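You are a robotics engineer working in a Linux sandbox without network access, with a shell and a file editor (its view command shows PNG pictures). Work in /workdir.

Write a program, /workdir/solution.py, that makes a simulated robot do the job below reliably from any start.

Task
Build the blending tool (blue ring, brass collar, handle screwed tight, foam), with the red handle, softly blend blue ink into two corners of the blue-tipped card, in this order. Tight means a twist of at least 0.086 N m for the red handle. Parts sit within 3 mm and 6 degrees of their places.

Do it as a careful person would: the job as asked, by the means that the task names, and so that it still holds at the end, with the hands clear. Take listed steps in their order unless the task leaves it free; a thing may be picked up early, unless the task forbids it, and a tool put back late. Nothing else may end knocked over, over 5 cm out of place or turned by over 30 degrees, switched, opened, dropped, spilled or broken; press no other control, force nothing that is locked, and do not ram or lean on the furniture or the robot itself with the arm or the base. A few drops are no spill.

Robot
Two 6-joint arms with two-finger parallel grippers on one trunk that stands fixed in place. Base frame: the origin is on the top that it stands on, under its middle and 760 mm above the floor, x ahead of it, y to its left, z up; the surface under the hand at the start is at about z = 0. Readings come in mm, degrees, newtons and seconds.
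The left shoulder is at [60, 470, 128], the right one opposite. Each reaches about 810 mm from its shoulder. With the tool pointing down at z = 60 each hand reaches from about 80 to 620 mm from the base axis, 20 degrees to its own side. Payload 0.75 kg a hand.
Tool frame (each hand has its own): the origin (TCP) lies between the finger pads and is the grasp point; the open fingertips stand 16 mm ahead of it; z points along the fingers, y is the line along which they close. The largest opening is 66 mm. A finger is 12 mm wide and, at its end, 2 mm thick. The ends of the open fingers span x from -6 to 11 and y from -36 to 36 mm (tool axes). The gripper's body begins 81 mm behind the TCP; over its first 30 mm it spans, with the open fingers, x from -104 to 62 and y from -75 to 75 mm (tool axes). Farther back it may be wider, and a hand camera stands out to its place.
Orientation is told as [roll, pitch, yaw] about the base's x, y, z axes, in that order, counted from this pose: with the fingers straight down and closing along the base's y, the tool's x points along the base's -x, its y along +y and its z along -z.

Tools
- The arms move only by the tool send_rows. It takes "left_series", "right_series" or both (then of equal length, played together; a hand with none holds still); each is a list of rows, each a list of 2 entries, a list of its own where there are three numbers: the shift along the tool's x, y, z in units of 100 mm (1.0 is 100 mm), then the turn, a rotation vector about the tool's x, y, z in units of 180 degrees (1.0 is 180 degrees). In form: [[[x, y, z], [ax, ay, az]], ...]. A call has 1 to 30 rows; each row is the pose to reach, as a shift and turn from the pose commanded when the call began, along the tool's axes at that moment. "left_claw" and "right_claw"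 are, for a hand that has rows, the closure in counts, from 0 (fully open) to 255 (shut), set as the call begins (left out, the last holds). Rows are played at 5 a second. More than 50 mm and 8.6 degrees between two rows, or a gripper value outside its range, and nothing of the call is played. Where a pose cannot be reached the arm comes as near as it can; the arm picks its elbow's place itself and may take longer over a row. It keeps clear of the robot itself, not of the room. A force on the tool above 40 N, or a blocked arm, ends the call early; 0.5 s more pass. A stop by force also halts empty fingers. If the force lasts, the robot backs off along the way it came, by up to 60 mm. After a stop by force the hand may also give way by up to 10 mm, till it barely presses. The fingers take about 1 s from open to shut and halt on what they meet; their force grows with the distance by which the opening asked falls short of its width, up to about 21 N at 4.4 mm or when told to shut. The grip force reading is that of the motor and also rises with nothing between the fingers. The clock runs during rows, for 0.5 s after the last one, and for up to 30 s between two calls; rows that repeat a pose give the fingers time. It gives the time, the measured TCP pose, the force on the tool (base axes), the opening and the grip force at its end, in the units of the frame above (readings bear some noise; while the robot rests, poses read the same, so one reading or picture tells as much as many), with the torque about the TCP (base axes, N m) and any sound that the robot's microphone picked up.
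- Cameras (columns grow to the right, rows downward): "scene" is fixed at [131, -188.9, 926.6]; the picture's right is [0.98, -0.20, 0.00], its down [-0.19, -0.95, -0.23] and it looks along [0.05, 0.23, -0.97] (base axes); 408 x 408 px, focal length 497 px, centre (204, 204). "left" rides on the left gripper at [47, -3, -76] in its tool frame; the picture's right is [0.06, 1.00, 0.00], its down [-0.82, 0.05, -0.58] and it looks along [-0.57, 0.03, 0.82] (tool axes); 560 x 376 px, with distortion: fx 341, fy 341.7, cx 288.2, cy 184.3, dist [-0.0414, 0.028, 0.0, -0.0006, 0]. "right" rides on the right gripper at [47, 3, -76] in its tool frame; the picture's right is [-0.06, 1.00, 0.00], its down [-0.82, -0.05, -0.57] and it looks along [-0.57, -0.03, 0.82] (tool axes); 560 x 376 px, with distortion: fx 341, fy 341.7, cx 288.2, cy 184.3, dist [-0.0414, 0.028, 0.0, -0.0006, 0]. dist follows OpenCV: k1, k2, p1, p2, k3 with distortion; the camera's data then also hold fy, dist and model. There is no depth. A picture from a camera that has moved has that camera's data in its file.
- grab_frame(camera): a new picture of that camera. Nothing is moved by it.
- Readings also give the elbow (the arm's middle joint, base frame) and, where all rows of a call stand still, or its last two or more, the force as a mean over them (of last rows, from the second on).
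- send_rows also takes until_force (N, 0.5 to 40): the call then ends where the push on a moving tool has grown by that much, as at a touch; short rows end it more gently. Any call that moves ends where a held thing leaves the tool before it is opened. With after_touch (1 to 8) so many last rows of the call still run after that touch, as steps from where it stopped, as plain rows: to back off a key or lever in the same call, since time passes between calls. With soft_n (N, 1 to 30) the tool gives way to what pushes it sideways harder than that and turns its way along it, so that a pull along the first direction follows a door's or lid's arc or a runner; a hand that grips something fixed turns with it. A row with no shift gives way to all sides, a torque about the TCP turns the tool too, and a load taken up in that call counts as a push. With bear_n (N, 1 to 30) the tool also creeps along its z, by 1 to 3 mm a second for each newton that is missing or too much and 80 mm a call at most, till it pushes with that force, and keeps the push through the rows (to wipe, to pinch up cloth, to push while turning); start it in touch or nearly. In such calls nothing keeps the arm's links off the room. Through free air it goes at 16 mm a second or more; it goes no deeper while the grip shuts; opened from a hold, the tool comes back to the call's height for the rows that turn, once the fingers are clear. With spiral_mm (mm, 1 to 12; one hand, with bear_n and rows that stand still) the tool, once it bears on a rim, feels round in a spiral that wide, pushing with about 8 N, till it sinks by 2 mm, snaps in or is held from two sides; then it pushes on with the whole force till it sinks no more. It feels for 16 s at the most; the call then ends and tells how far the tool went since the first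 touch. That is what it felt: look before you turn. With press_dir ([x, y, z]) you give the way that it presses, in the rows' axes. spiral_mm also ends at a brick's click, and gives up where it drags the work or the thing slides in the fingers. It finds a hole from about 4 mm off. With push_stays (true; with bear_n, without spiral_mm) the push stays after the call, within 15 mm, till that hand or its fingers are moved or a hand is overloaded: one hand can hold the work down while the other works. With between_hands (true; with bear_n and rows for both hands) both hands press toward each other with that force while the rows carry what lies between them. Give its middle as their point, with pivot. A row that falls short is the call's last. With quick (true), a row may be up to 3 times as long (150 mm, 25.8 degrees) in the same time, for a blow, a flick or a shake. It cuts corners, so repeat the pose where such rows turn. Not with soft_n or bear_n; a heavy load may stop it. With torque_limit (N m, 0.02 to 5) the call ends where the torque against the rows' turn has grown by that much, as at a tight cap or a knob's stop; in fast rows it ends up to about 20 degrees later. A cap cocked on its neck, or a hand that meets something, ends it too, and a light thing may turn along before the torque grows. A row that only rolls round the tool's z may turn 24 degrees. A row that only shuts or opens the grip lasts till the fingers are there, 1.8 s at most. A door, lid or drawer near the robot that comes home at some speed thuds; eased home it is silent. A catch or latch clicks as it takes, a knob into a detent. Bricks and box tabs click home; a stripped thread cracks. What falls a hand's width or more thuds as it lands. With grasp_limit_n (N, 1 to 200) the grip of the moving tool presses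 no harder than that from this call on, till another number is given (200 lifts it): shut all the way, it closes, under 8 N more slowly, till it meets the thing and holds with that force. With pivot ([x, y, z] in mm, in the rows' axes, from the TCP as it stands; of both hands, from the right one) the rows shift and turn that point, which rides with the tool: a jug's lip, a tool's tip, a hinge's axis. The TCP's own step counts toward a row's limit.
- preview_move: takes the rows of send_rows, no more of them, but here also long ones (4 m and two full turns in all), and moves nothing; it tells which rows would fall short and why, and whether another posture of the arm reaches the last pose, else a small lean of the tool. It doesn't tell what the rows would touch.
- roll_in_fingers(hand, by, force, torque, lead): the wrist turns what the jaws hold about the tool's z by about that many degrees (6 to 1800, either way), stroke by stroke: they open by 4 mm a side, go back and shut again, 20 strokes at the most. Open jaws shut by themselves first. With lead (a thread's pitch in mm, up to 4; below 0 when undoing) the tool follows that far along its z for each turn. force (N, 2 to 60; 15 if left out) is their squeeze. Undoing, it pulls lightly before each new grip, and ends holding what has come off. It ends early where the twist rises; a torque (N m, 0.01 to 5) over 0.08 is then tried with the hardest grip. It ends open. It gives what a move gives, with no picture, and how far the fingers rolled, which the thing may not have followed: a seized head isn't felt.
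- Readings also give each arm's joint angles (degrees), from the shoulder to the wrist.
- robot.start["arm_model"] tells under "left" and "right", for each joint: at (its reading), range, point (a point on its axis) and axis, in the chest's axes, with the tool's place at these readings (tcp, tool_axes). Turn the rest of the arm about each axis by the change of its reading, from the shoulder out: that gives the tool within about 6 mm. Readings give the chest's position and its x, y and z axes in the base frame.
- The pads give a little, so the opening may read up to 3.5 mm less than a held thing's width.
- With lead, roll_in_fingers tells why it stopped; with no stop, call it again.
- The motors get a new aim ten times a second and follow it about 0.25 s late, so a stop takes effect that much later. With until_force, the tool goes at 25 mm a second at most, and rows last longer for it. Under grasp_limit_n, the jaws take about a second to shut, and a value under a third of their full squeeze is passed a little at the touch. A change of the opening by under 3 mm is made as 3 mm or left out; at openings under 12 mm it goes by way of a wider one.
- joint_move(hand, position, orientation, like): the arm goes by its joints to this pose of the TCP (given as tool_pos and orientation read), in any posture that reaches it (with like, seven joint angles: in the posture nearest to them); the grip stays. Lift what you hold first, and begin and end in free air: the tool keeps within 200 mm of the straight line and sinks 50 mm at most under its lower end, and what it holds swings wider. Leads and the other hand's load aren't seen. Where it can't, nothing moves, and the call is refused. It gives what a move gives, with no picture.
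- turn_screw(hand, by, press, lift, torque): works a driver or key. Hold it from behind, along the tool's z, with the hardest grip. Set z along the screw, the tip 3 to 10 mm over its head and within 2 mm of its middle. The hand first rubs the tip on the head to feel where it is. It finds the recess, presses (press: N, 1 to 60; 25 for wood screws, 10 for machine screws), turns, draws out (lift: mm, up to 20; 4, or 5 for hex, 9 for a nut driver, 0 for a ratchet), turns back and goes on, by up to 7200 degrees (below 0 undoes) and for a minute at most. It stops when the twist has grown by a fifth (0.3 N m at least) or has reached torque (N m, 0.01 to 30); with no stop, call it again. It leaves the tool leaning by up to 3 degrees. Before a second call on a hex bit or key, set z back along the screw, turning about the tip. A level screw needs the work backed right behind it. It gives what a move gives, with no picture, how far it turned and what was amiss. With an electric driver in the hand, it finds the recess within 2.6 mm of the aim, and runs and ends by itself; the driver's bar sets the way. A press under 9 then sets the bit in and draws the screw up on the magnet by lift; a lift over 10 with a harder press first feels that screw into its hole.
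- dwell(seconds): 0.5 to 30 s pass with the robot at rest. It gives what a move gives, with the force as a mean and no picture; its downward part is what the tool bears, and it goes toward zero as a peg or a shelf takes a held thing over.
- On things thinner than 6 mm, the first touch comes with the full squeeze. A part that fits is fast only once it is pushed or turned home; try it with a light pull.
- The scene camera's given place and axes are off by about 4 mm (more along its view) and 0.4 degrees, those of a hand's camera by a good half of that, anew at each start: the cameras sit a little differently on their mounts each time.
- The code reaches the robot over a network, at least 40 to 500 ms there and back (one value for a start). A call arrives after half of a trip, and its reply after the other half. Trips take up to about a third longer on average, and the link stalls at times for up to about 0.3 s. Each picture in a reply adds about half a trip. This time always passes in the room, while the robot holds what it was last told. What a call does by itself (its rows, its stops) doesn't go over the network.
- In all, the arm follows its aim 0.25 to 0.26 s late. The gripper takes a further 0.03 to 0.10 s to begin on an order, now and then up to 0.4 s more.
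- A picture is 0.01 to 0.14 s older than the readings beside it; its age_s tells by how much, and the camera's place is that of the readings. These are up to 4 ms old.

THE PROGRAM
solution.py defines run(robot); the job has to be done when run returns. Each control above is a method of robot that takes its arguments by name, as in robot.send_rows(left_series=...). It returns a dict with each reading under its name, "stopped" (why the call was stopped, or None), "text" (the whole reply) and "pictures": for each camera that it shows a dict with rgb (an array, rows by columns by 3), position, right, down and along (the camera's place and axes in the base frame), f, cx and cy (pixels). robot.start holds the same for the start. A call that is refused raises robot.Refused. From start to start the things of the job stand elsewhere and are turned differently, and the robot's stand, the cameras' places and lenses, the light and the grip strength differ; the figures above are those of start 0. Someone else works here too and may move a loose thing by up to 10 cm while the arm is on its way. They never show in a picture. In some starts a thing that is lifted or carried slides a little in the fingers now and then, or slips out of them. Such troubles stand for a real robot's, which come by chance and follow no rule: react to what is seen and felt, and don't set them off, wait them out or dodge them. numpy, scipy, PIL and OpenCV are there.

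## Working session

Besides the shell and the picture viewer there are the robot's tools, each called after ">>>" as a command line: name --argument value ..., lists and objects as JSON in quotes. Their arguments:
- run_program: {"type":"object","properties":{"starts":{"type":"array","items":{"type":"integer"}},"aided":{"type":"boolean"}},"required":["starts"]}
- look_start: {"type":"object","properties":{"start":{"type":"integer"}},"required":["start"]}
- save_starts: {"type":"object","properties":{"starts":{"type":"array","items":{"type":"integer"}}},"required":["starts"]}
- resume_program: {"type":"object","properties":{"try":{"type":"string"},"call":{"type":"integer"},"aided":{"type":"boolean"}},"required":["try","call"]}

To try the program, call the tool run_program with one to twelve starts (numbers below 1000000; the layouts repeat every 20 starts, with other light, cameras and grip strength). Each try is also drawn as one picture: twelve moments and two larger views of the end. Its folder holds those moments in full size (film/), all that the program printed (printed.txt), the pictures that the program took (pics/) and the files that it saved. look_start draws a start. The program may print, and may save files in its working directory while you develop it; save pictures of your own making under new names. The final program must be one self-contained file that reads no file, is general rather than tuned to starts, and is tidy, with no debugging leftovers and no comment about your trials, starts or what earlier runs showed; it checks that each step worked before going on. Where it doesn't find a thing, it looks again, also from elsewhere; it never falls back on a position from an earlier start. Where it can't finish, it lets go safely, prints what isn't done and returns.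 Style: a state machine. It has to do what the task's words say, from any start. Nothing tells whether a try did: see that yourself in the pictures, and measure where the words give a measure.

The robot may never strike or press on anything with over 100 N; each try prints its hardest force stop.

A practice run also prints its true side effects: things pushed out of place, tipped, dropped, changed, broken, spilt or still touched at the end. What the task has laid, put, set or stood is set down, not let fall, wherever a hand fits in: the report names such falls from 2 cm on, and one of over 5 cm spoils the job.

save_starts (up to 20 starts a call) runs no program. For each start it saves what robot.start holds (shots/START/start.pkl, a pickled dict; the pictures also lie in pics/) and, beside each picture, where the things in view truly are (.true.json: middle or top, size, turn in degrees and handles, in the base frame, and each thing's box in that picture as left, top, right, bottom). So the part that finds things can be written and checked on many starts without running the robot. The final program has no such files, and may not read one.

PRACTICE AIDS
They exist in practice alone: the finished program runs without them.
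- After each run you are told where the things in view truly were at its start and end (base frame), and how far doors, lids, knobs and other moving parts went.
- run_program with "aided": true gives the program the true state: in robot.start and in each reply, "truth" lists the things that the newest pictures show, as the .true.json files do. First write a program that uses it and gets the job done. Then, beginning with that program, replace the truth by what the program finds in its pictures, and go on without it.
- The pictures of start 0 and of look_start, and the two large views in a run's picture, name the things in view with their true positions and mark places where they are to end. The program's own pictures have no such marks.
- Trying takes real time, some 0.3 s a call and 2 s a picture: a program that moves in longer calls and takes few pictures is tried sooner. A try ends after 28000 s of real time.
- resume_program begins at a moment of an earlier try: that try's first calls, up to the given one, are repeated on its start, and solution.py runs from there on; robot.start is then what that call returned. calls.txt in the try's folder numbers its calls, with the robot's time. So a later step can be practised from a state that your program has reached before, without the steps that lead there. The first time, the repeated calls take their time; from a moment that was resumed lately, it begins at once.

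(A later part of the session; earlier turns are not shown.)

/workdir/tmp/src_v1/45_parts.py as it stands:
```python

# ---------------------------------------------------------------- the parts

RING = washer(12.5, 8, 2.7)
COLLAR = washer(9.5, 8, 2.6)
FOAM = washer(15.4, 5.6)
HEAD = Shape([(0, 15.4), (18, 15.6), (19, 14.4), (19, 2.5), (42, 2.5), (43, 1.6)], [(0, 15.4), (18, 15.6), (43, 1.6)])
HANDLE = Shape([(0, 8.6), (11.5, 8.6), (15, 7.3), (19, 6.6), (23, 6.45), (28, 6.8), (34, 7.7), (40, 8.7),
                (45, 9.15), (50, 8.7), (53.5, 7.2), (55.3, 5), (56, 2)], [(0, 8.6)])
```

```bash
cd /workdir && cat src/30_calib.py src/40_fit.py
```

```text
# ---------------------------------------------------------------- calibration on the table's grain

CELL, GRID_ORIGIN, GRID_SHAPE = 1.5, np.array([20.0, -480.0]), (720, 380)
GRID = GRID_ORIGIN + CELL * np.dstack(np.mgrid[:GRID_SHAPE[0], :GRID_SHAPE[1]][::-1])


def table_colour(rgb):
    """Median log colour of the bare top: brightness, red over green, green over blue."""
    c = log_colour(blur(rgb.astype(np.float32), 1.0))[::3, ::3].reshape(-1, 3)
    brown = (c[:, 0] > 3.7) & (c[:, 0] < 5.2) & (c[:, 1] > 0.05) & (c[:, 1] < 0.55) & (np.abs(c[:, 2] - 0.22) < 0.28)
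    return np.median(c[brown], 0) if brown.sum() > 50 else np.array([4.5, 0.25, 0.2])


def log_colour(rgb):
    g = np.log(rgb + 4.0)
    return np.stack([g.mean(-1), g[..., 0] - g[..., 1], g[..., 1] - g[..., 2]], -1)


class Grain:
    """The bare table top in one picture, seen from above and reduced to its fine pattern."""

    def __init__(self, camera):
        self.camera = camera
        points = np.dstack([GRID, np.zeros(GRID_SHAPE)])
        self.pattern = np.zeros(GRID_SHAPE + (3,), np.float32)
        self.bare = np.zeros(GRID_SHAPE, np.float32)
        ys, xs = np.nonzero(self.shown(points[::8, ::8])[0])
        if len(ys):
            part = np.s_[max(8 * ys.min() - 8, 0):8 * ys.max() + 8, max(8 * xs.min() - 8, 0):8 * xs.max() + 8]
            self.pattern[part], self.bare[part] = self.extract(points[part])

    def shown(self, points):
        d = points - self.camera.p
        distance = np.linalg.norm(d, axis=-1)
        uv = self.camera.project(points)
        steep = (d @ self.camera.R[:, 2] > 0.4 * distance) & (self.camera.p[2] > 0.42 * distance)
        return self.camera.inside(uv, 3) & steep, uv, distance

    def extract(self, points):
        shown, uv, distance = self.shown(points)
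        image = self.camera.rgb.astype(np.float32)
        top, pixels = sample(image, uv), CELL * self.camera.K[0, 0] / distance
        for limit, sigma in ((1.5, 0.9), (3.0, 1.8)):
            top = np.where((pixels > limit)[..., None], sample(blur(image, sigma), uv), top)
        colour = log_colour(top).astype(np.float32)
        smooth = blur(colour, 0.8)
        bare = shown & (np.abs(smooth - table_colour(self.camera.rgb)) < [0.5, 0.15, 0.16]).all(-1)
        weight = bare.astype(np.float32)
        bare &= np.abs(smooth[..., 0] - blur(smooth[..., 0] * weight, 10) / (blur(weight, 10) + 1e-3)) < 0.25
        weight = cv2.erode(bare.astype(np.float32), np.ones((5, 5)))
        colour *= weight[..., None] * np.float32([1.0, 1.5, 1.2])
        fine, coarse = (blur(colour, s) / (blur(weight, s)[..., None] + 1e-3) for s in (1.1, 4.0))
        pattern = (fine - coarse) * weight[..., None]
        power = blur((pattern ** 2).sum(-1), 8) / (blur(weight, 8) + 1e-3)
        return pattern / np.sqrt(power + 1e-5)[..., None], weight

    def match(self, other, half, reach, most=90):
        """Pairs of table points, in this view and the other, that show the same patch of grain."""
        n, pairs = half + reach, []
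        box = (2 * half + 1,) * 2
        good = (cv2.blur(self.bare, box) > 0.55) & (cv2.blur(other.bare, box) > 0.5)
        good[:n], good[-n - 1:], good[:, :n], good[:, -n - 1:] = False, False, False, False
        step = max(9, int(math.sqrt(good.sum() / most)))
        power = (other.pattern ** 2).sum(-1)
        offsets = np.mgrid[-half:half + 1, -half:half + 1][::-1]
        for y, x in np.argwhere(good[::step, ::step]) * step:
            near, wide = np.s_[y - half:y + half + 1, x - half:x + half + 1], np.s_[y - n:y + n + 1, x - n:x + n + 1]
            own = (self.pattern[near] ** 2).sum() + 1e-6
            score = cv2.matchTemplate(other.pattern[wide], self.pattern[near], cv2.TM_CCORR)
            score /= np.sqrt(own * np.maximum(cv2.matchTemplate(power[wide], self.bare[near], cv2.TM_CCORR), own / 2))
            _, best, _, (i, j) = cv2.minMaxLoc(score)
            if best < 0.3 or not (0 < i < 2 * reach and 0 < j < 2 * reach):
                continue
            shift = np.array([i + peak_offset(*score[j, i - 1:i + 2]), j + peak_offset(*score[j - 1:j + 2, i])]) - reach
            middle = np.array([x, y]) + (offsets * self.bare[near]).sum((1, 2)) / self.bare[near].sum()
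            pairs.append(np.r_[GRID_ORIGIN + CELL * middle, 0, GRID_ORIGIN + CELL * (middle + shift), 0])
        return np.array(pairs).reshape(-1, 2, 3)

    def rays(self, points):
        return (points - self.camera.p) @ self.camera.R


def peak_offset(before, peak, after):
    return 0.5 * (before - after) / np.minimum(before - 2 * peak + after, -1e-9)


class View:
    """A picture of the calibration, with the joint readings that belong to it."""

    def __init__(self, picture, arm, q):
        self.picture, self.arm, self.q, self.grain = picture, arm, q, None


class Calibration:
    """Fits the errors of both arms so that all views agree on the table's grain."""
    SPREAD = np.r_[Arm.ERROR_SPREAD, Arm.ERROR_SPREAD]
    SIZE = len(SPREAD)

    def __init__(self, arms):
        self.arms, self.views, self.links, self.information = arms, [], [], np.eye(self.SIZE)

    def state(self):
        return np.r_[self.arms[0].error, self.arms[1].error] / self.SPREAD

    def adopt(self, state):
        self.arms[0].error, self.arms[1].error = np.split(state * self.SPREAD, 2)

    def columns(self, view):
        return np.split(np.arange(self.SIZE), 2)[self.arms.index(view.arm)]

    def place(self, view, state):
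        return view.arm.camera_pose(view.q, (state * self.SPREAD)[self.columns(view)])

    def grain(self, view):
        camera = Camera(view.picture, *view.arm.camera_pose(view.q))
        old = view.grain and view.grain.camera
        if not old or norm(old.p - camera.p) + camera.p[2] * norm(turn_of(old.R @ camera.R.T)) > 2.5:
            view.grain = Grain(camera)
        return view.grain

    def sensitivities(self, views):
        """Each view's place and axes, and how they change with the state."""
        state, found = self.state(), {}
        for view in views:
            p, R = self.place(view, state)
            change = np.zeros((6, self.SIZE))
            for k in self.columns(view):
                p1, R1 = self.place(view, state + 1e-3 * np.eye(self.SIZE)[k])
                D = R1 @ R.T
                change[:, k] = np.r_[p1 - p, D[2, 1], D[0, 2], D[1, 0]] * 1e3
            found[view] = p, R, change
        return found

    @staticmethod
    def ground(rays, p, R, change):
        """Where rays meet the table, and how that changes with the state."""
        d = rays @ R.T
        d *= -p[2] / d[:, 2:]
        slide = np.eye(3)[:2] - (d[:, :2] / d[:, 2:])[:, :, None] * UP
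        swing = np.cross(np.eye(3)[None], d[:, None]).transpose(0, 2, 1)
        return (p + d)[:, :2], slide @ change[:3] + slide @ swing @ change[3:]

    def gaps(self, link, places):
        (a, Ja), (b, Jb) = (self.ground(rays, *places[view]) for view, rays in link)
        return a - b, Ja - Jb

    def fit(self, tolerance, rounds=3):
        for _ in range(rounds):
            places = self.sensitivities(self.views)
            H, g = np.eye(self.SIZE), self.state()
            for link in self.links:
                gap, J = self.gaps(link, places)
                weight = np.repeat((1 + (gap ** 2).sum(1) / tolerance ** 2) ** -2.0, 2) * min(1.5, 75 / len(gap))
                J = J.reshape(-1, self.SIZE)
                H, g = H + J.T @ (J * weight[:, None]), g + J.T @ (weight * gap.ravel())
            self.adopt(self.state() - np.linalg.solve(H, g))
            self.information = H

    def consensus(self, links, places):
        """Shift the state to where most of these rough matches agree."""
        gap, J = (np.concatenate(part) for part in zip(*(self.gaps(link, places) for link in links)))
        spread = np.linalg.inv(self.information)
        rng, best = np.random.default_rng(0), (-1e9, None)
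        for _ in range(500):
            chosen = rng.choice(len(gap), 3, replace=False)
            A = J[chosen].reshape(6, self.SIZE)
            step = -spread @ A.T @ np.linalg.solve(A @ spread @ A.T + 3 * np.eye(6), gap[chosen].ravel())
            score = np.exp(-((gap + J @ step) ** 2).sum(1) / 15).sum() - 0.05 * step @ self.information @ step
            if score > best[0]:
                best = score, step
        self.adopt(self.state() + best[1])

    def doubt(self, view, other):
        """By how many mm the table that two views share may still lie apart in them."""
        cells = np.argwhere(self.grain(view).bare * self.grain(other).bare)[::100, ::-1]
        points = np.c_[GRID_ORIGIN + CELL * cells, np.zeros(len(cells))]
        link = [(v, v.grain.rays(points)) for v in (view, other)]
        J = self.gaps(link, self.sensitivities([view, other]))[1].reshape(-1, self.SIZE)
        return math.sqrt((J.T * np.linalg.solve(self.information, J.T)).sum(0).mean())

    def link(self, view, others):
        """Match a view with the others that it overlaps most; tells whether enough matches agree."""
        overlap = {other: (self.grain(view).bare * self.grain(other).bare).sum() for other in others}
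        partners = [other for other in sorted(others, key=overlap.get)[:-4:-1] if overlap[other] > 1500]
        if not partners:
            return False
        doubt, kept, before = self.doubt(view, partners[0]), self.links, (self.state(), self.information)
        for half, reach, tolerance in [(16, 30, 5.0)] * (doubt > 2.5) + [(14, 9, 2.0)] * (doubt > 0.6) + [(12, 4, 0.9)]:
            matches = [(other, self.grain(view).match(self.grain(other), half, reach)) for other in partners]
            links = [((view, view.grain.rays(pairs[:, 0])), (other, other.grain.rays(pairs[:, 1])))
                     for other, pairs in matches if len(pairs) >= 6]
            if not links:
                break
            if reach > 4:
                self.consensus(links, self.sensitivities(partners + [view]))
            self.links = kept + links
            self.fit(tolerance)
        places = self.sensitivities(partners + [view])
        gaps = np.concatenate([np.linalg.norm(self.gaps(link, places)[0], axis=1) for link in links] + [[]])
        if (gaps < 1.2).sum() >= max(12, 0.5 * len(gaps)):
            return True
        self.links, self.information = kept, before[1]
        self.adopt(before[0])
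        return False

    def own_views(self, arm):
        return [view for view in self.views if view.arm is arm]

    def add(self, view):
        """Take a view into the fit of its arm; tells whether it agrees with the earlier ones."""
        others = self.own_views(view.arm)
        self.views.append(view)
        if others and not self.link(view, others):
            self.views.pop()
        return view in self.views

    def join(self):
        """Bring both arms into one frame."""
        first, second = (self.own_views(arm) for arm in self.arms)
        return sum(self.link(view, second) for view in first[:4]) >= 2

# ---------------------------------------------------------------- fitting turned parts to pictures

# Brightness, red over green and green over blue, as logarithms and counted from the table's.
COLOURS = {"table": ((-0.75, 0.31), (-0.16, 0.45), (-0.25, 0.17)), "felt": ((-0.3, 0.6), (-0.5, -0.31), (-0.19, -0.02)),
           "blue": ((-0.8, 1.0), (-0.65, -0.15), (-1.3, -0.42)), "brass": ((-1.2, 1.2), (-0.25, 0.25), (0.3, 1.6)),
           "wood": ((0.27, 0.95), (-0.15, 0.02), (-0.01, 0.2)), "red": ((-1.2, 0.6), (0.5, 2.0), (-0.4, 0.2)),
           "grey": ((-0.8, -0.05), (-0.3, -0.15), (-0.32, -0.15)), "black": ((-2.5, -0.35), (-0.4, -0.1), (-0.45, -0.09)),
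           "white": ((0.6, 2.0), (-0.45, -0.1), (-0.8, -0.04))}
FINGER = ((17.5, (-4.5, 9.5), (-0.5, 3.5)), (-8, (-14, 15), (0, 16)), (-35, (-25, 20), (0, 28)), (-55, (-25, 20), (0, 36)))


class Shape:
    """A turned part: its outline from foot to top, and the circles that show as edges, as (height, radius)."""

    def __init__(self, outline, rims):
        self.outline, self.rims = np.array(outline, float), rims
        self.radius, self.height = self.outline[:, 1].max(), self.outline[-1, 0]

    def pierced(self, points, ways, axis):
        """Which rays, from points counted from the foot, run through the part."""
        spots = points[:, None] + np.geomspace(1.0, 90.0, 22)[:, None] * ways[:, None]
        h = spots @ axis
        r = np.sqrt(np.maximum((spots ** 2).sum(-1) - h * h, 0))
        below, above = (np.interp(h + d, *self.outline.T, left=0, right=0) for d in (-0.15, 0.15))
        return (r < np.minimum(below, above) - 0.2).any(1)

    def contour(self, fit, eye, silhouette=False):
        """Points of the edges seen from the eye, the way each runs, and the way out of the part."""
        axis, view = fit.axis, eye - fit.foot
        across = view - (view @ axis) * axis
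        reach = max(norm(across), 1e-6)
        e1 = across / reach if reach > 1e-6 else unit(np.cross(axis, [0.6, 0.8, 0]))
        e2 = np.cross(axis, e1)
        points, runs, outs = [], [], []

        def circle(count):
            phi = (np.arange(count) + 0.5) * 2 * math.pi / count
            return np.outer(np.cos(phi), e1) + np.outer(np.sin(phi), e2)

        for height, radius in self.rims:
            radial = circle(36 if radius > 5 else 12)
            points.append(height * axis + radius * radial)
            runs.append(np.cross(axis, radial))
            outs.append(radial + (axis if height else -axis))
        below = None
        for (h0, r0), (h1, r1) in zip(self.outline[:-1], self.outline[1:]):
            length = math.hypot(h1 - h0, r1 - r0) + 1e-9
            n_radial, n_axial = (h1 - h0) / length, (r0 - r1) / length
            if below and n_axial > below[1] and (h0, r0) not in self.rims:
                radial = circle(24)
                corner = h0 * axis + r0 * radial
                facing = [((view - corner) * (a * radial + b * axis)).sum(1) > 0 for a, b in (below, (n_radial, n_axial))]
                edge = facing[0] != facing[1]
                points.append(corner[edge])
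                runs.append(np.cross(axis, radial[edge]))
                outs.append(radial[edge])
            below = n_radial, n_axial
            count = max(1, round(length / 2.5)) if n_radial > 0.1 else 0
            for t in (np.arange(count) + 0.5) / max(count, 1):
                h, r = h0 + t * (h1 - h0), r0 + t * (r1 - r0)
                cos = (r * n_radial - n_axial * (view @ axis - h)) / (n_radial * reach)
                if abs(cos) < 0.98:
                    radial = cos * e1 + np.outer([1, -1], math.sqrt(1 - cos * cos) * e2)
                    normal = n_radial * radial + n_axial * axis
                    points.append(h * axis + r * radial)
                    runs.append(np.cross(normal, (view - points[-1]) / norm(view)))
                    outs.append(normal)
        points, runs, outs = np.concatenate(points), np.concatenate(runs), np.concatenate(outs)
        ways = (view - points) / np.linalg.norm(view - points, axis=1, keepdims=True)
        seen = ~self.pierced(points, ways, axis)
        if silhouette:
            seen &= ~self.pierced(points, -ways, axis)
        return fit.foot + points[seen], runs[seen], outs[seen]

    def skin(self, fit, margin=0.0):
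        """Points all over the part's surface."""
        across = unit(np.cross(fit.axis, [0.6, 0.8, 0.001]))
        radial = np.array([turn(fit.axis * k * math.pi / 6) @ across for k in range(12)])
        return np.concatenate([fit.at(h) + (r + margin) * radial for h, r in self.outline])

    def distance(self, fit, points):
        """The least distance of the points from the part, below 0 if one lies inside."""
        d = points - fit.foot
        h = d @ fit.axis
        r = np.sqrt(np.maximum((d * d).sum(1) - h * h, 0))
        return min(gap_of(r - max(r0, r1), np.maximum(h0 - h, h - h1)).min()
                   for (h0, r0), (h1, r1) in zip(self.outline[:-1], self.outline[1:]) if h1 > h0)

    def under(self, other, seat):
        """The shape of this part with another one sitting on it at the height `seat`."""
        top = seat + other.height
        outline = [p for p in self.outline if p[0] < seat] + [(seat, self.outline[self.outline[:, 0] == seat, 1].max())]
        outline += list(other.outline + [seat, 0])
        if self.height > top:
            outline += [(top, np.interp(top, *self.outline.T))] + [p for p in self.outline if p[0] > top]
        return Shape(outline, self.rims + [(h + seat, r) for h, r in other.rims])


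def washer(radius, height, hole=0.0):
    holes = [(0, hole), (height, hole)] if hole else []
    return Shape([(0, radius), (height, radius)], [(0, radius), (height, radius)] + holes)


class Shot(Camera):
    """A hand camera's picture; knows which of its pixels the fingers hide."""

    def __init__(self, picture, arm, q, width):
        super().__init__(picture, *arm.camera_pose(q))
        self.tool, self.width = arm.pose(q), width
        self.prepare()

    def prepare(self):
        self.image = blur(self.rgb.astype(np.float32), 0.7)
        self.colour = (log_colour(self.image) - table_colour(self.rgb)).astype(np.float32)
        self.free = np.ones(self.rgb.shape[:2], np.float32)
        self.maps = {}
        p, R = self.tool
        for side in (-1, 1):
            self.hide([p + R @ (x, side * (self.width / 2 + y), z) for z, xs, ys in FINGER for x in xs for y in ys])

    def hide(self, points):
        outline = cv2.convexHull(self.project(points).astype(np.int32))
        cv2.fillConvexPoly(self.free, outline, 0)
        cv2.polylines(self.free, [outline], True, 0, 5)

    def shows(self, points):
        uv = self.project(np.atleast_2d(points))
        return self.inside(uv, 3) & (sample(self.free, uv) > 0.5)

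    def likeness(self, colour):
        """For each pixel, from 0 to 1, how well it has that colour."""
        if colour not in self.maps:
            low, high = np.float32(COLOURS[colour]).T
            inside = np.minimum(self.colour - low, high - self.colour) / np.float32([0.2, 0.06, 0.08])
            self.maps[colour] = np.clip(0.5 + inside, 0, 1).min(-1)
            if colour == "red":
                self.maps[colour] = np.clip((self.image[..., 0] - self.image[..., 1]) / (0.45 * self.image.sum(-1) + 5), 0, 1)
        return self.maps[colour]


class Fit:
    """Where a part lies: the middle of its foot, its axis, and the share of its edges that the pictures confirm."""

    def __init__(self, foot, axis=UP, support=0.0):
        self.foot, self.axis, self.support = np.array(foot, float), unit(axis), support

    def at(self, height):
        return self.foot + height * self.axis

    @property
    def tilt(self):
        return angle_between(self.axis, UP * (1 if self.axis[2] >= 0 else -1))


def outline_in(shot, shape, fit, silhouette):
    """The contour's points, their pixels, and the way out of the part in the picture."""
    points, runs, outs = shape.contour(fit, shot.p, silhouette)
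    uv = shot.project(points)
    along = shot.project(points + 0.1 * runs) - uv
    normal = np.stack([along[:, 1], -along[:, 0]], -1) / (np.linalg.norm(along, axis=1, keepdims=True) + 1e-9)
    return points, uv, normal * np.where(((shot.project(points + 0.1 * outs) - uv) * normal).sum(1) < 0, -1, 1)[:, None]


def edge_offsets(shot, uv, normal, window, colour):
    """How many pixels off each contour point the picture's edge lies, and how clear that edge is."""
    steps = np.arange(-window - 1.5, window + 1.6, 0.5)
    lines = uv[:, None] + steps[:, None] * normal[:, None]
    if colour:
        profile = sample(shot.likeness(colour), lines)
        slope = np.maximum(profile[:, :-2] - profile[:, 2:], 0) / 0.1
    else:
        profile = sample(shot.image, lines)
        slope = np.linalg.norm(profile[:, 2:] - profile[:, :-2], axis=-1) / (6 + 0.01 * profile[:, 1:-1].sum(-1))
    slope *= sample(shot.free, lines)[:, 1:-1]
    steps = steps[1:-1]
    peaks = (slope[:, 1:-1] >= slope[:, :-2]) & (slope[:, 1:-1] > slope[:, 2:])
    best = 1 + np.argmax(peaks * np.sqrt(slope[:, 1:-1]) * np.exp(-0.7 * (steps[1:-1] / window) ** 2), axis=1)
    k = np.arange(len(best))
    offset = steps[best] + 0.5 * np.clip(peak_offset(slope[k, best - 1], slope[k, best], slope[k, best + 1]), -1, 1)
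    return offset, np.clip(slope[k, best] - 0.3, 0, 1) * peaks[k, best - 1]


def refine(shots, shape, fit, windows, spread, colour=None):
    """Move a fit onto the edges in the shots, or onto the border of a colour.

    `windows` are the search widths of the rounds (mm); `spread` is how far the fit may stray
    from the start: sideways and in height (mm), and in tilt (degrees).
    """
    start, fit = fit, Fit(fit.foot, fit.axis)
    prior = 1 / np.array([spread[0], spread[0], spread[1]] + [math.radians(spread[2])] * 3) ** 2
    for window in windows:
        H = np.diag(prior)
        g = prior * np.r_[start.foot - fit.foot, np.cross(fit.axis, start.axis)]
        agree, seen, total = 0.0, 0, 0
        for shot in shots:
            points, uv, normal = outline_in(shot, shape, fit, bool(colour))
            shown = shot.shows(points)
            seen, total = seen + shown.sum(), total + len(points)
            if not shown.any():
                continue
            points, uv, normal = points[shown], uv[shown], normal[shown]
            pixels = max(2.0, window * shot.scale(fit.foot))
            offset, strength = edge_offsets(shot, uv, normal, pixels, colour)
            shift = np.stack([((shot.project(points + 0.1 * e) - uv) * normal).sum(1) * 10 for e in np.eye(3)], -1)
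            J = np.c_[shift, np.cross(points - fit.foot, shift)]
            weight = strength / (1 + (offset / (0.35 * pixels)) ** 2) / max(1.0, 0.3 * pixels) ** 2
            H, g = H + J.T @ (J * weight[:, None]), g + J.T @ (weight * offset)
            agree += (strength * np.exp(-0.5 * (offset / (0.5 + 0.25 * shot.scale(fit.foot))) ** 2)).sum()
        step = np.linalg.solve(H, g)
        fit = Fit(fit.foot + step[:3], turn(step[3:]) @ fit.axis, agree / max(seen, 0.5 * total, 1))
    return fit


def best_fit(shots, shape, starts, spread, colour=None):
    """The best of the fits that grow from several starts."""
    fits = [refine(shots, shape, start, (2, 1.5, 1, 0.7, 0.5), spread, colour) for start in starts]
    return max(fits, key=lambda fit: fit.support)


def scan(shots, shape, fit, reach, colour=None):
    """Slide a fit sideways, by up to `reach` mm, to where its contour lies best on the pictures' edges."""
    step = 2.0 if colour else 1.0
    ticks = np.arange(-(reach // step), reach // step + 1) * step
    shifts = np.array([(x, y, 0.0) for x in ticks for y in ticks if math.hypot(x, y) <= reach])
    score = np.zeros(len(shifts))
    for shot in shots:
        points, _, normal = outline_in(shot, shape, fit, bool(colour))
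        spots = shot.project(points + shifts[:, None])
        if colour:
            inner, outer = (sample(shot.likeness(colour), spots + side * 2 * shot.scale(fit.foot) * normal) for side in (-1, 1))
            slope = inner - outer
        else:
            inner, outer = (sample(shot.image, spots + side * 1.2 * normal) for side in (-1, 1))
            slope = np.linalg.norm(outer - inner, axis=-1) / (12 + 0.02 * (outer + inner).sum(-1))
        score += (np.minimum(slope, 1) * sample(shot.free, spots) * shot.inside(spots, 2)).mean(1) / len(shots)
    return Fit(fit.foot + shifts[np.argmax(score)], fit.axis, score.max())
```

```bash
cd /workdir && cat src/45_parts.py src/50_room.py
```

```text
# ---------------------------------------------------------------- the parts, and finding them

class Part:
    """A thing to look for.

    `patches` are circles on it (height, radius) that show its colour. Each of `rests` is a way to
    lie: its tilt, and the level of the coloured spot over the table and over the part's foot.
    """

    def __init__(self, name, shape, colour, patches, rests):
        self.name, self.shape, self.colour, self.patches, self.rests = name, shape, colour, patches, rests
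        self.border = colour if name == "red handle" else None

    def middle(self, fit):
        return fit.at(self.shape.height / 2)

    def poses(self, spot):
        for tilt, level, height in self.rests:
            if level == spot[2]:
                turns = [0] if not tilt else range(0, 360, 15 if self.shape.height > 30 else 45)
                for yaw in turns:
                    axis = math.cos(math.radians(tilt)) * UP + math.sin(math.radians(tilt)) * heading(yaw)
                    yield Fit(spot - height * axis, axis)

    def tint(self, shots, fit):
        """How well the part's colour shows where the fit puts it; glare may spoil it in some of the shots."""
        points = Shape(self.patches, []).skin(fit)
        shares = [sample(shot.likeness(self.colour), shot.project(points))[shot.shows(points)] for shot in shots]
        shares = [share.mean() for share in shares if len(share) >= len(points) / 3] or [0.0]
        return (max(shares) + np.mean(shares)) / 2

    def fit(self, shots, pose, windows=(2, 1.5, 1, 0.7, 0.5, 0.5)):
        """Refine a pose; a part that turns out to stand upright is held to that."""
        fit = refine(shots, self.shape, pose, windows, (6, 6, 25 if pose.tilt > 1 else 0.01), self.border)
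        if pose.tilt > 1 and fit.tilt < 9:
            upright = Fit(self.middle(fit) - UP * self.shape.height / 2)
            fit = refine(shots, self.shape, upright, windows[-3:], (3, 3, 0.01), self.border)
        return fit

    def merit(self, shots, fit):
        lowest = self.shape.skin(fit)[:, 2].min()
        tint = min(1.0, self.tint(shots, fit) / (0.4 if self.colour == "brass" else 0.75))
        afloat = self in STACKS and min(abs(lowest), abs(lowest - BOARD_TOP)) > 2.2
        return (fit.support * (0.3 + 0.7 * tint ** 2) * (0.95 if fit.tilt > 1 else 1.0) * (0.7 if afloat else 1.0)
                * (lowest > -3.0))

    def spots(self, shots, near, reach):
        """Places where the part's colour shows in a patch of about its size."""
        found = []
        for level in {rest[1] for rest in self.rests}:
            share = top_view(shots, self.colour, level)[0]
            sigma = 0.6 * self.shape.radius / CELL
            score = (blur(share, sigma) - blur(share, 2.5 * sigma)) * (np.linalg.norm(GRID - near[:2], axis=-1) < reach)
            peaks = (score == cv2.dilate(score, np.ones((13, 13)))) & (score > 0.06)
            found += [(score[y, x], at_height(GRID[y, x], level)) for y, x in np.argwhere(peaks)]
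        return [spot for _, spot in sorted(found, key=lambda entry: -entry[0])[:6]]

    def find(self, shots, near, reach):
        """Fits of the part within `reach` mm of a place, the likeliest first."""
        fits = []
        for spot in self.spots(shots, near, reach) + [at_height(near, self.rests[0][1])]:
            views = sorted((shot for shot in shots if shot.shows(spot)[0]), key=lambda shot: norm(shot.p - spot))[:3]
            poses = [scan(views, self.shape, pose, 12 if self.border else 7, self.border) for pose in self.poses(spot)]
            for pose in sorted(poses, key=lambda pose: -pose.support - 0.1 * (pose.tilt < 1))[:4] if views else []:
                fit = self.fit(views, pose)
                fits.append(Fit(fit.foot, fit.axis, self.merit(views, fit) * (1.0 if len(views) > 1 else 0.8)))
        return sorted(fits, key=lambda fit: -fit.support)


def top_view(shots, colour, level):
    """The share of the shots in which each cell of a level has that colour, and how many show it."""
    points = np.dstack([GRID, np.full(GRID_SHAPE, level)])
    total, count = np.zeros((2,) + GRID_SHAPE, np.float32)
    for shot in shots:
        uv = shot.project(points)
        shown = shot.inside(uv, 2) * sample(shot.free, uv) * (np.linalg.norm(points - shot.p, axis=-1) < 2.2 * shot.p[2])
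        total, count = total + shown * sample(shot.likeness(colour), uv), count + shown
    return (total / np.maximum(count, 1)).astype(np.float32), count


HEAD_TOP, RING_TOP, COLLAR_TOP, STUD_TOP, FOAM_THICKNESS, BOARD_TOP = 19.0, 27.0, 35.0, 43.0, 5.6, 9.0
HEAD_SHAPE = Shape([(0, 15.4), (18, 15.6), (19, 14.4), (19, 2.5), (42, 2.5), (43, 1.6)], [(0, 15.4), (18, 15.6), (43, 1.6)])
HANDLE_SHAPE = Shape([(0, 8.6), (11.5, 8.6), (15, 7.3), (19, 6.6), (23, 6.45), (28, 6.8), (34, 7.7), (40, 8.7),
                      (45, 9.15), (50, 8.7), (53.5, 7.2), (55.3, 5), (56, 2)], [(0, 8.6)])

RING = Part("blue ring", washer(12.5, 8, 2.7), "blue", [(4, 7)], [(0, 11, 7), (35, 11, 4), (90, 11, 4)])
COLLAR = Part("brass collar", washer(9.5, 8, 2.6), "brass", [(4, 4.5)], [(0, 9, 7), (35, 9, 4), (90, 9, 4)])
HANDLE = Part("red handle", HANDLE_SHAPE, "red", [(4, 4), (22, 3), (45, 4)], [(90, 12, 36), (0, 45, 45)])
FOAM = Part("foam", washer(15.4, FOAM_THICKNESS), "grey", [(FOAM_THICKNESS, 8)], [(0, 14, 5)])
HEAD = Part("wooden head", HEAD_SHAPE, "wood", [(19, 10)], [(0, 19, 19)])
WITH_RING = Part("head with the ring", HEAD.shape.under(RING.shape, HEAD_TOP), "blue", [(27, 7)], [(0, 27, 27)])
WITH_COLLAR = Part("head with the collar", WITH_RING.shape.under(COLLAR.shape, RING_TOP), "brass", [(35, 6.5)], [(0, 35, 35)])
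WITH_HANDLE = Part("tool", WITH_COLLAR.shape.under(HANDLE.shape, COLLAR_TOP), "red", [(42, 4), (80, 4)], [(0, 80, 80), (99, 12, 70)])
WITH_FOAM = Part("tool with the foam", FOAM.shape.under(WITH_HANDLE.shape, FOAM_THICKNESS), "red", [(48, 4), (85, 4)],
                 [(0, 85, 85), (99, 12, 76)])
STACKS = [HEAD, WITH_RING, WITH_COLLAR, WITH_HANDLE, WITH_FOAM]


# ---------------------------------------------------------------- flat things: board, card and ink pad

class Slab:
    """A flat, oblong thing. Its coloured outline reaches from the level `foot` up to `top`."""

    def __init__(self, name, size, colour, foot, top):
        self.name, self.colour, self.foot, self.top = name, colour, foot, top
        self.half, self.height = np.array(size[:2]) / 2, size[2]

    def track(self, shots, place, windows=(14, 10, 6, 3, 2, 1.5)):
        """Move a place onto the border of the slab's colour."""
        ticks = np.linspace(-0.9, 0.9, 21)
        flat = np.array([(t, side) for t in ticks for side in (-1, 1)] + [(side, t) for t in ticks for side in (-1, 1)])
        for window in windows:
            H, g, agree, seen = np.diag([0.01, 0.01, 20.0]), np.zeros(3), 0.0, 0
            for shot in shots:
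                points, outs = place.at(flat * self.half), np.trunc(flat) @ place.axes
                points[:, 2] = np.where(((shot.p - points) * outs).sum(1) > 0, self.foot, self.top)
                shown = shot.shows(points)
                if not shown.any():
                    continue
                points, outs, uv = points[shown], outs[shown], shot.project(points[shown])
                offset, strength = edge_offsets(shot, uv, (shot.project(points + 0.5 * outs) - uv), 2 * window, self.colour)
                offset = offset / 2
                J = np.c_[outs[:, :2], np.cross(points - place.centre, outs)[:, 2]]
                weight = strength / (1 + (offset / (0.5 * window)) ** 2)
                H, g = H + J.T @ (J * weight[:, None]), g + J.T @ (weight * offset)
                agree, seen = agree + (strength * (np.abs(offset) < 2.0)).sum(), seen + len(uv)
            step = np.linalg.solve(H, g)
            place = Place(self, place.centre + [step[0], step[1], 0], place.yaw + math.degrees(step[2]),
                          agree / max(seen, 0.4 * len(flat)))
        return place

    def find(self, shots):
        """Places of slabs like this one in the shots, the clearest first."""
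        mask = (top_view(shots, self.colour, self.top)[0] > 0.5).astype(np.uint8)
        places = []
        for contour in cv2.findContours(cv2.morphologyEx(mask, cv2.MORPH_OPEN, np.ones((5, 5))),
                                        cv2.RETR_EXTERNAL, cv2.CHAIN_APPROX_SIMPLE)[0]:
            centre, sides, yaw = cv2.minAreaRect(contour)
            if 0.5 < cv2.contourArea(contour) * CELL ** 2 / (4 * self.half.prod()) < 1.6:
                place = Place(self, at_height(GRID_ORIGIN + CELL * np.array(centre), self.top), yaw + 90 * (sides[1] > sides[0]))
                place = self.track(shots, place)
                inner = place.at(np.random.default_rng(0).uniform(-0.8, 0.8, (60, 2)) * self.half)
                filled = on_grid(mask.astype(np.float32), inner).mean()
                places.append(Place(self, place.centre, place.yaw, place.support * min(1.0, filled / 0.75)))
        return sorted((place for place in places if place.support > 0.45), key=lambda place: -place.support)


class Place:
    """Where a slab lies, and the share of its edges that the pictures confirm."""

    def __init__(self, slab, centre, yaw, support=0.0):
        self.slab, self.centre, self.yaw, self.support = slab, centre, yaw, support
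        self.axes = np.array([heading(yaw), heading(yaw + 90)])

    def at(self, local):
        return self.centre + np.asarray(local, float) @ self.axes

    def beyond(self, points):
        """How far points lie outside the slab's edges, seen from above."""
        past = np.abs((points - self.centre) @ self.axes.T) - self.slab.half
        return gap_of(past[..., 0], past[..., 1])


def on_grid(image, points):
    return sample(image, (points[:, :2] - GRID_ORIGIN) / CELL)


FELT, FRAME = Slab("parts board", (99, 99, BOARD_TOP), "felt", BOARD_TOP, BOARD_TOP), 5.5
CARD = Slab("blue-tipped card", (139.7, 108, 0.5), "white", 0.0, 0.5)
PAD = Slab("open ink pad", (94, 66, 15), "black", 0.0, 5.0)
CORNERS = np.array([(1, 1), (-1, 1), (-1, -1), (1, -1)])


def corner_tints(shots, card):
    """How blue each corner of the card is (log of blue over red, counted from the card's white); NaN if unseen."""
    def paper(shot, local):
        """The blueness of the points that show paper, their share, and the share of those that are overexposed."""
        points = card.at(local)
        colour, red = sample(shot.colour, shot.project(points)), sample(shot.image, shot.project(points))[:, 0]
        good = shot.shows(points) & (colour[:, 0] > 0.25) & (colour[:, 1] < -0.12)
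        return -(colour[good, 1] + colour[good, 2]), good.mean(), (red[good] > 250).sum() / max(good.sum(), 1)

    inset = np.array([(a, b) for a in range(3, 17) for b in range(3, 17) if a + b <= 21])
    middle = np.array([(a, b) for a in range(-66, 67, 4) for b in range(-50, 51, 4)])
    tints = np.full((len(shots), 4), np.nan)
    for row, shot in zip(tints, shots):
        white, share, overexposed = paper(shot, middle)
        for k, corner in enumerate(CORNERS if share > 0.25 else []):
            blue, share, _ = paper(shot, corner * (CARD.half - inset))
            if share > 0.7:
                row[k] = (blue.mean() - np.percentile(white, 35)) * (1 + 0.25 * overexposed)
    return np.array([max((tint for tint in column if tint == tint), default=np.nan) for column in tints.T])


# ---------------------------------------------------------------- the room

class Room:
    """What is known of the table: the job's things at their places, and where other things stand."""
    LOW, HIGH = 35.0, 55.0

    def __init__(self):
        self.floor = np.zeros(GRID_SHAPE, bool)
        self.fits, self.places, self.foreign = {}, {}, None

    def chart(self, shots):
        share, count = top_view(shots, "table", 0.0)
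        self.floor = np.where(count > 0.5, share > 0.62, self.floor)
        self.foreign = None

    def note(self, part, fit):
        """Enter a part's place; the cells that it hides count as bare."""
        self.fits[part] = fit
        outline = (part.shape.skin(fit, 11)[:, :2] - GRID_ORIGIN) / CELL
        self.floor |= cv2.fillConvexPoly(np.zeros(GRID_SHAPE, np.uint8), cv2.convexHull(outline.astype(np.int32)), 1) > 0
        self.foreign = None

    def note_slab(self, place):
        self.places[place.slab] = place
        self.floor |= place.beyond(np.dstack([GRID, np.zeros(GRID_SHAPE)])) < (FRAME + 9 if place.slab is FELT else 3)
        self.foreign = None

    def foreign_maps(self):
        """Distances from other things; slim ones are taken to be low, broad ones high."""
        if self.foreign is None:
            self.foreign, taken = [], 1 - self.floor.astype(np.uint8)
            for steps, height in ((((cv2.MORPH_OPEN, 3), (cv2.MORPH_CLOSE, 11)), self.LOW), (((cv2.MORPH_OPEN, 31),), self.HIGH)):
                for step, size in steps:
                    taken = cv2.morphologyEx(taken, step, cv2.getStructuringElement(cv2.MORPH_ELLIPSE, (size, size)))
                away, within = (np.minimum(cv2.distanceTransform(mask, cv2.DIST_L2, 3), 500) for mask in (1 - taken, taken))
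                self.foreign.append((CELL * (away - within), height))
        return self.foreign

    def known_gaps(self, points, without=None):
        """The distances of a cloud of points from each known thing."""
        x, y, z = points.T
        radius, from_arms = np.hypot(x, y), np.hypot(x - 50, np.abs(y) - 470)
        gaps = [radius.min() - 35, gap_of(radius - 52, z - 35).min(), gap_of(from_arms - 110, z - 100).min()]
        for slab, place in self.places.items():
            if slab is not CARD:
                gaps.append(gap_of(place.beyond(points) - FRAME * (slab is FELT), z - slab.height).min())
        for part, fit in self.fits.items():
            if part is not without:
                gaps.append(part.shape.distance(fit, points))
        return np.array(gaps)

    def foreign_gaps(self, points):
        return np.array([gap_of(on_grid(away, points), points[:, 2] - height).min() for away, height in self.foreign_maps()])

    def gap(self, points, without=None):
        return min(self.known_gaps(points, without).min(), self.foreign_gaps(points).min())

    def ease(self, points, without=None, enough=12.0):
        """How roomy it is for a cloud of points: 0 at best, below -100 where it meets a known thing."""
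        known = self.known_gaps(points, without)
        return ((np.minimum(known, enough) - enough).sum() + 200 * min(known.min(), 0) - 100 * (known.min() < 0)
                + (np.clip(self.foreign_gaps(points), -enough, enough) - enough).sum())

    def level(self, point):
        """The height of the ground under a point."""
        return BOARD_TOP if FELT in self.places and self.places[FELT].beyond(point) < FRAME else 0.0
```

```bash
cd /workdir && cat src/60_hand.py src/70_grasp.py src/75_patch.py
```

```text
# ---------------------------------------------------------------- a hand at work

ROLL = np.radians([0, 0, 0, 0, 0, 1.0])


class Grip:
    """A part in the fingers: its foot and its axis in the tool's frame, and the opening that holds it."""

    def __init__(self, part, fit, tool, width):
        p, R = tool
        self.part, self.foot, self.axis, self.width = part, R.T @ (fit.foot - p), R.T @ fit.axis, width

    def fit(self, p, R):
        return Fit(p + R @ self.foot, R @ self.axis)

    def upright(self, R, share=1.0):
        """The tool's axes, turned from R so that the part stands upright."""
        return turn_onto(R @ self.axis, UP, share) @ R


class Hand(Arm):
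    """An arm that knows the room and what it holds."""

    def __init__(self, robot, hand, room):
        super().__init__(robot, hand)
        self.room, self.grip, self.parked = room, None, False

    def send(self, aims, rest=3, **options):
        self.parked = False
        super().send(aims, rest, **options)
        if self.grip and self.width < self.grip.width / 2:
            raise Trouble(f"the {self.grip.part.name} has left the {self.hand} hand")

    def open(self, width):
        self.grip = None
        self.claw(round(255 * max(0.0, 1 - width / 66)))

    def shut(self):
        self.claw(255, 6)

    def relax(self):
        """Stop pushing: aim where the joints are."""
        self.send([self.q + self.lag.mean(0)], 1)

    def plain_shot(self):
        return Shot(self.snap(), self, self.q.copy(), self.width)

    def shoot(self):
        """A shot of the room; it also tells how a held part sits, which is then masked out."""
        shot = self.plain_shot()
        if self.grip:
            self.check_grip(shot)
            shot.hide(self.grip.part.shape.skin(self.grip.fit(*shot.tool), 1.0))
        return shot

    def body(self, p, R, width=None):
        """Points on the hand and its load, were the tool at that pose."""
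        points = p + hand_points(round(width or self.width)) @ R.T
        return np.r_[points, self.grip.part.shape.skin(self.grip.fit(p, R))] if self.grip else points

    def rolled(self, p, R, degrees):
        """The axes R, turned about the fingers so that the last joint reads that angle."""
        for start in (0, 90):
            Q = R @ turn([0, 0, math.radians(start)])
            q = self.posture(p, Q)
            if q is not None:
                return Q @ turn([0, 0, math.radians(degrees) - q[5]])
        raise Trouble(f"the {self.hand} hand cannot reach {np.round(p)}")

    def effort(self, *poses):
        """How awkward the poses are for the arm, from 0 up; infinite if one is out of reach."""
        postures = [self.posture(p, R) for p, R in poses]
        if any(q is None for q in postures):
            return math.inf
        return max(max(0.0, 25 - self.leeway(q)) / 3 + abs(q[5] - self.q[5]) / 2 for q in postures)

    def within_reach(self, p, R):
        for _ in range(30):
            if self.posture(p, R) is not None:
                break
            p = p + 5 * unit(at_height(self.shoulder - p, 0))
        return p

    def route(self, p, R, height, detour):
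        """Joint waypoints up, across and down to a pose, and those of the way across."""
        now, axes = self.pose()
        start = self.within_reach(at_height(now, height), axes) if now[2] < height - 3 else None
        end = self.within_reach(at_height(p, height), R) if p[2] < height - 3 else None
        aside = at_height([max(now[0], p[0], 240), (now[1] + p[1]) / 2 + 40 * self.side], max(now[2], height))
        stops = ([(start, axes, 0)] * (start is not None) + [(aside, axes, 1), (aside, R, 1)] * detour
                 + [(end, R, 1)] * (end is not None) + [(p, R, end is None)])
        path, across = [self.q], []
        for place, turned, sideways in stops:
            leg = self.line(place, turned, *((14.0, 6.0) if self.grip else (30.0, 7.5)), start=path[-1])
            path, across = path + leg + leg[-1:], across + (path[-1:] + leg) * sideways
        return path[1:-1], across

    def travel(self, p, R):
        """Go to a pose, no higher over the table than it takes to pass everything."""
        best = -math.inf, None
        for detour in (False, True):
            for height in range(45, 240, 15):
                try:
                    path, across = self.route(np.asarray(p, float), R, height, detour)
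                except Trouble:
                    continue
                clouds = [self.body(*self.pose(q)) for q in across]
                gap = min(min(self.room.gap(points), points[:, 2].min() - 10) for points in clouds)
                if gap > 10:
                    return self.follow(path)
                best = max(best, (gap, path), key=lambda entry: entry[0])
        if best[0] < 0:
            raise Trouble(f"the {self.hand} hand has no free way to {np.round(p)}")
        return self.follow(best[1])

    def back_off(self, distance):
        """Draw the fingers back along their length."""
        p, R = self.pose()
        self.move(self.within_reach(p - distance * R[:, 2], R), R, step=8)

    def park(self):
        if not self.parked:
            self.travel([300, 480 * self.side, 280], tool_pose(0))
        self.parked = True

    def sink(self, p, R, step=1.5):
        """Feel the way straight down to a pose; tells whether the tool came to rest on something first."""
        heights = [self.pose()[0][2]]
        for z in np.linspace(heights[0], p[2], 1 + max(1, math.ceil((heights[0] - p[2]) / step)))[1:]:
            self.follow([self.solve(at_height(p, z), R, self.q)], free=False, rest=1)
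            heights.append(self.pose()[0][2])
            if heights[-1] > z + 2.8 and len(heights) > 2 and heights[-3] - heights[-1] < 0.6 * step:
                return True
        return False

    def tap(self, p, R):
        """Come down till the load touches near that pose, and rise again at once."""
        self.travel(p + 35 * UP, R)
        self.move(p + 12 * UP, R, step=5)
        self.move(p + 9 * UP, R)
        rows = [[[0, 0, depth / 100], [0, 0, 0]] for depth in [*range(1, 21), -15, -30, -30]]
        self.read(self.robot.send_rows(**{self.hand + "_series": rows}, until_force=3, after_touch=3))
        trace("tap", self.reply["stopped"], self.pose()[0][2] - p[2])
        self.aim = self.q + self.lag.mean(0)
        self.move(p + 45 * UP, R, step=10)

    def brush(self, spots, R, depth):
        """Short strokes that land and leave on the move, along the closing line, where the load cannot swing."""
        self.travel(spots[0] + 30 * UP, R)
        for height in (18, 12, 7):
            self.move(spots[0] + height * UP, R, step=6)
        trace("brush", depth, np.array(self.miss(spots[0] + 7 * UP, R)))
        for k, p in enumerate(spots):
            way = R[:, 1] * (-1) ** k
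            path = self.line(p - 7 * way + 7 * UP, R, step=8)
            for along, up in ((-6, 3), (-4, -depth), (0, -depth), (4, -depth), (6, 3), (7, 7)):
                path.append(self.solve(p + along * way + up * UP, R, path[-1]))
            self.follow(path, free=False, rest=1)
        self.lift(30)

    # ------------------------------------------------------------ looking

    def view_pose(self, point, R, distance, off_axis, aside=0.0):
        """Where the tool must be for its camera to see a point that many degrees off the fingers' direction."""
        way = R @ unit([-math.tan(math.radians(off_axis)), math.tan(math.radians(aside)), 1])
        return point - distance * way - R @ self.mount[0]

    def views(self, point, distance, off_axis, aside, first_yaw=0):
        """The reachable, free poses from which to look at a point, each with its cost, by their yaw."""
        views = {}
        for yaw in range(first_yaw, first_yaw + 360, 30):
            R = tool_pose(yaw)
            for extra in (0, 25, 50, 80):
                p = self.view_pose(point, R, distance + extra, off_axis, aside)
                points = self.body(p, R)
                if self.room.gap(points) > 10 and points[:, 2].min() > 25:
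                    views[yaw] = self.effort((p, R)) + extra / 40, p, R
                    break
        return {yaw: view for yaw, view in views.items() if view[0] < math.inf}

    def look_at(self, point, height, attempt=0):
        """Shots of a thing of that height from two sides, past what the hand holds; each attempt takes other sides."""
        point, shots, first = at_height(point, 0.4 * height), [], None
        for side in (1, -1):
            distance, off_axis, aside = (235, 17, 24 * side) if self.grip else (165 + height / 2, 24 + height / 10, 0)
            views = (self.views(point, distance + 20 * attempt, off_axis, aside, 10 * attempt)
                     or self.views(point, 280, 20 if self.grip else 48, 1.4 * aside))
            if not views:
                raise Trouble(f"the {self.hand} hand cannot look at {np.round(point)}")
            order = sorted(views, key=lambda yaw: views[yaw][0])
            if first is None:
                yaw = first = order[4 * attempt % len(order)]
            else:
                yaw = min(order, key=lambda yaw: views[yaw][0] - 8 * abs(math.sin(math.radians(yaw - first))) * (not self.grip))
            self.travel(*views[yaw][1:])
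            shots.append(self.shoot())
        return shots

    def check_grip(self, shot):
        """Measure in a shot how the part sits in the fingers; it may have slid, or swung about the fingertips."""
        part, guess, (p, R) = self.grip.part, self.grip.fit(*shot.tool), shot.tool
        tips = p + 13 * R[:, 2]

        def starts(slides, swings):
            return [Fit(tips + Q @ (guess.foot - tips) + R @ (x, 0, z), Q @ guess.axis)
                    for Q in (turn(R[:, 1] * math.radians(swing)) for swing in swings) for x in (-2, 0, 2) for z in slides]

        held = best_fit([shot], part.shape, starts([0], [0]), (2, 0.1 if part.shape.height > 20 else 2, 0.01), part.border)
        free = best_fit([shot], part.shape, starts([0, 5, 10, 16], [-20, -10, 0, 10, 20]), (3, 3, 10), part.border)
        fit = free if free.support > held.support + 0.12 else held
        trace("grip", part.name, self.grip.foot, self.grip.axis, *[(Grip(part, f, shot.tool, 0).foot, Grip(part, f, shot.tool, 0).axis, round(float(f.support), 2)) for f in (held, free)], self.width, fits=(shot, part, fit))
        if fit.support < 0.3:
            raise Trouble(f"the {part.name} does not sit in the fingers as it should")
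        self.grip = Grip(part, fit, shot.tool, self.width)

    # ------------------------------------------------------------ taking and putting down

    def choose_grasp(self, part, options):
        """The best of several (cost, place, axes, opening), or None."""
        best = -90.0, None
        for cost, p, R, width in options:
            points = self.body(p, R, width)
            score = self.room.ease(points, part) - cost - 200 * (points[:, 2].min() < -1.0)
            if score > best[0]:
                score -= self.effort((p, R), (p - 40 * R[:, 2], R), (p + 50 * UP, R))
                best = max(best, (score, (p, R, width)), key=lambda entry: entry[0])
        trace("grasp", part.name, best[0], best[1] and (best[1][0], best[1][1][:, 2], best[1][2]))
        return best[1]

    def take(self, part, fit, grasp, stand_off, widths):
        """Close the fingers on a part, after a last look from `stand_off` mm before the grasp."""
        p, R, width = grasp
        self.open(width)
        before = p - stand_off * R[:, 2]
        self.travel(before, R)
        self.settle(before, R, 0.7, 2.0, tries=4)
        shot = self.shoot()
        seen = refine([shot], part.shape, fit, (3, 2, 1.5, 1, 0.7, 0.5), (3, 0.1, 0.01), part.border)
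        trace("last look", part.name, seen.foot - fit.foot, seen.support, fits=(shot, part, seen))
        if seen.support < 0.4 or norm(seen.foot - fit.foot) > 4:
            raise Trouble(f"the {part.name} is no longer where it was")
        p = p + seen.foot - fit.foot
        self.move(p, R, step=5)
        self.settle(p, R, 0.7, 1.0, tries=3)
        trace("at", np.array(self.miss(p, R)))
        if self.miss(p, R)[1] > 4:
            raise Trouble(f"the fingers came to rest short of the {part.name}")
        self.shut()
        trace("width", self.width)
        if not widths[0] < self.width < widths[1]:
            raise Trouble(f"the fingers did not close on the {part.name} as they should")
        del self.room.fits[part]
        self.grip = Grip(part, seen, self.pose(), self.width)
        self.grip.foot[1] = 0.0

    def lift(self, distance):
        p, R = self.pose()
        self.move(self.within_reach(p + distance * UP, R), R, step=7)

    def resting_poses(self, spot):
        """Poses that put the held part on a spot, as nearly upright as the table lets the hand lean."""
        for yaw in range(0, 360, 30):
            for share in np.linspace(1, 0, 21):
                R = self.grip.upright(tool_pose(yaw), share)
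                skin = self.grip.part.shape.skin(self.grip.fit(np.zeros(3), R))
                p = spot - at_height(skin.mean(0), skin[:, 2].min())
                points = hand_points(round(self.width))
                if ((p + points @ R.T)[:, 2] > np.where(points[:, 2] > -8, 0.5, 8.0)).all():
                    yield p, R
                    break

    def free_spots(self, near, hands):
        """Bare places near a point that these hands reach, the best first."""
        ranked = []
        for x in range(140, 440, 20):
            for y in range(-380, 460, 20):
                spot = np.array([x, y, 0.0])
                reaches = [norm((spot - hand.shoulder)[:2]) for hand in hands]
                if 200 < min(reaches) and max(reaches) < 555:
                    gap = min(self.room.gap(spot[None]), self.room.places[CARD].beyond(spot) if CARD in self.room.places else 99)
                    ranked.append((min(gap, 55) - norm((spot - near)[:2]) / 12 - max(0, 190 - math.hypot(x, y)), spot))
        return [spot for _, spot in sorted(ranked, key=lambda entry: -entry[0])[:10]]

    def put_down(self, near=None, also=None, unsure=3.0):
        """Set the held part on a free spot; `unsure` is how much lower than thought it may hang."""
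        best = -math.inf, None
        for rank, spot in enumerate(self.free_spots(self.pose()[0] if near is None else near, [self, also or self])):
            for p, R in self.resting_poses(spot):
                score = self.room.ease(self.body(p, R, self.width + 20)) - rank
                if score > best[0]:
                    score -= self.effort((p, R), (p + 45 * UP, R), (p - 45 * R[:, 2], R))
                    best = max(best, (score, (p, R)), key=lambda entry: entry[0])
        if best[1] is None:
            raise Trouble(f"there is no free place for the {self.grip.part.name}")
        p, R = best[1]
        trace("put", self.grip.part.name, best[0], p, R[:, 2], "tilt", self.grip.fit(p, R).tilt)
        self.travel(p + (unsure + 15) * UP, R)
        self.move(p + unsure * UP, R, step=4)
        touched = self.sink(p - 7 * UP, R, 1.5 if unsure < 10 else 2.5)
        trace("sunk", touched, np.array(self.miss(p, R)))
        self.let_go(self.width + 18)

    def let_go(self, width):
        """Open the fingers on a part that rests, and leave it."""
        part, fit = self.grip.part, self.grip.fit(*self.pose())
        top = (self.grip.foot + part.shape.height * self.grip.axis)[2]
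        self.relax()
        self.open(width)
        self.back_off(26 - min(top, 0.0))
        self.room.note(part, fit)


# ---------------------------------------------------------------- ways to grasp the parts

def disc_grasps(part, fit):
    """Grasps across a level diameter, with the fingers as nearly along the axis as there is room for."""
    axis = fit.axis if fit.axis[2] >= 0 else -fit.axis
    middle, on_rim = fit.at(min(part.shape.height, HEAD_TOP) / 2), fit.tilt > 60
    if fit.tilt < 1:
        ways = [(0.0, tool_pose(yaw)) for yaw in range(0, 360, 15)]
    else:
        leans = [0.0] if on_rim else np.linspace(min(fit.tilt, 42), 0, 4)
        ways = [((leans[0] - lean) / 2, tool_pose(bearing(axis) + 90 * (1 + side), side * lean))
                for lean in leans for side in (-1, 1)]
    points = [(0, 3, 13.5), (8, 3, 14.5)]
    if on_rim:
        points = [(abs(x - 2.5) + 2 * (z - 11), x, z) for x in (-1, 1, 2.5, 4, 6) for z in (11, 13)]
    for cost, R in ways:
        for more, x, z in points:
            for play in (14, 8):
                yield cost + more + 14 - play, middle - R @ [x, 0, z], R, 2 * part.shape.radius + play


def lying_grasps(part, fit):
    """Slanting grasps on the lying handle or tool, from which the wrist can stand it up."""
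    point = fit.at(43.0 if part is HANDLE else part.shape.height - HANDLE.shape.height + 8)
    rise = math.degrees(math.asin(fit.axis[2]))
    for side, most, leans in ((-1, 68, (20, 25, 30, 35, 40)), (1, 48, (30, 36, 42, 47))):
        for lean in leans:
            left = 90 - lean - rise
            for askew in (0, -9, 9) if left <= most else ():
                R = tool_pose(bearing(fit.axis) + 90 * (1 + side) + askew, side * lean)
                for depth in (9.5, 11.0):
                    p = point - R @ [3, 0, depth]
                    p[2] = max(p[2], -(hand_points(34) @ R.T)[:, 2].min() - 0.5)
                    yield abs(askew) + max(0, left + 8 - most) + 4 * (depth - 9.5) + 3 * (side > 0), p, R, 34


def ferrule_point(part, fit):
    """Where the tool's middle goes for the fingertips to hold the upright handle just above its foot."""
    return fit.at(part.shape.height - HANDLE.shape.height + 19.0)


def upright_grasps(part, fit):
    for yaw in range(0, 360, 30):
        R = tool_pose(yaw)
        yield 0.0, ferrule_point(part, fit) - R @ [1.0, 0, 0], R, 34


# ---------------------------------------------------------------- blending

class Patch:
    """The ink on one corner of the card."""
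    WANTED = 0.36

    def __init__(self, index):
        self.index, self.tint, self.spots = index, 0.0, 0

    def frame(self, card):
        """The corner's tip and the way into the card."""
        return card.at(CORNERS[self.index] * CARD.half), -unit(CORNERS[self.index] @ card.axes)

    def next_spot(self, card):
        """The next of a series of spots that cover a fan evenly, more densely toward the tip."""
        u, v = (self.spots * 0.7548777 + 0.5) % 1, (self.spots * 0.5698403 + 0.5) % 1
        self.spots += 1
        tip, inward = self.frame(card)
        depth = -4 + 33 * u ** 1.3
        return tip + depth * inward + (2 * v - 1) * (6 + 0.8 * max(depth, 0)) * np.cross(UP, inward)
```

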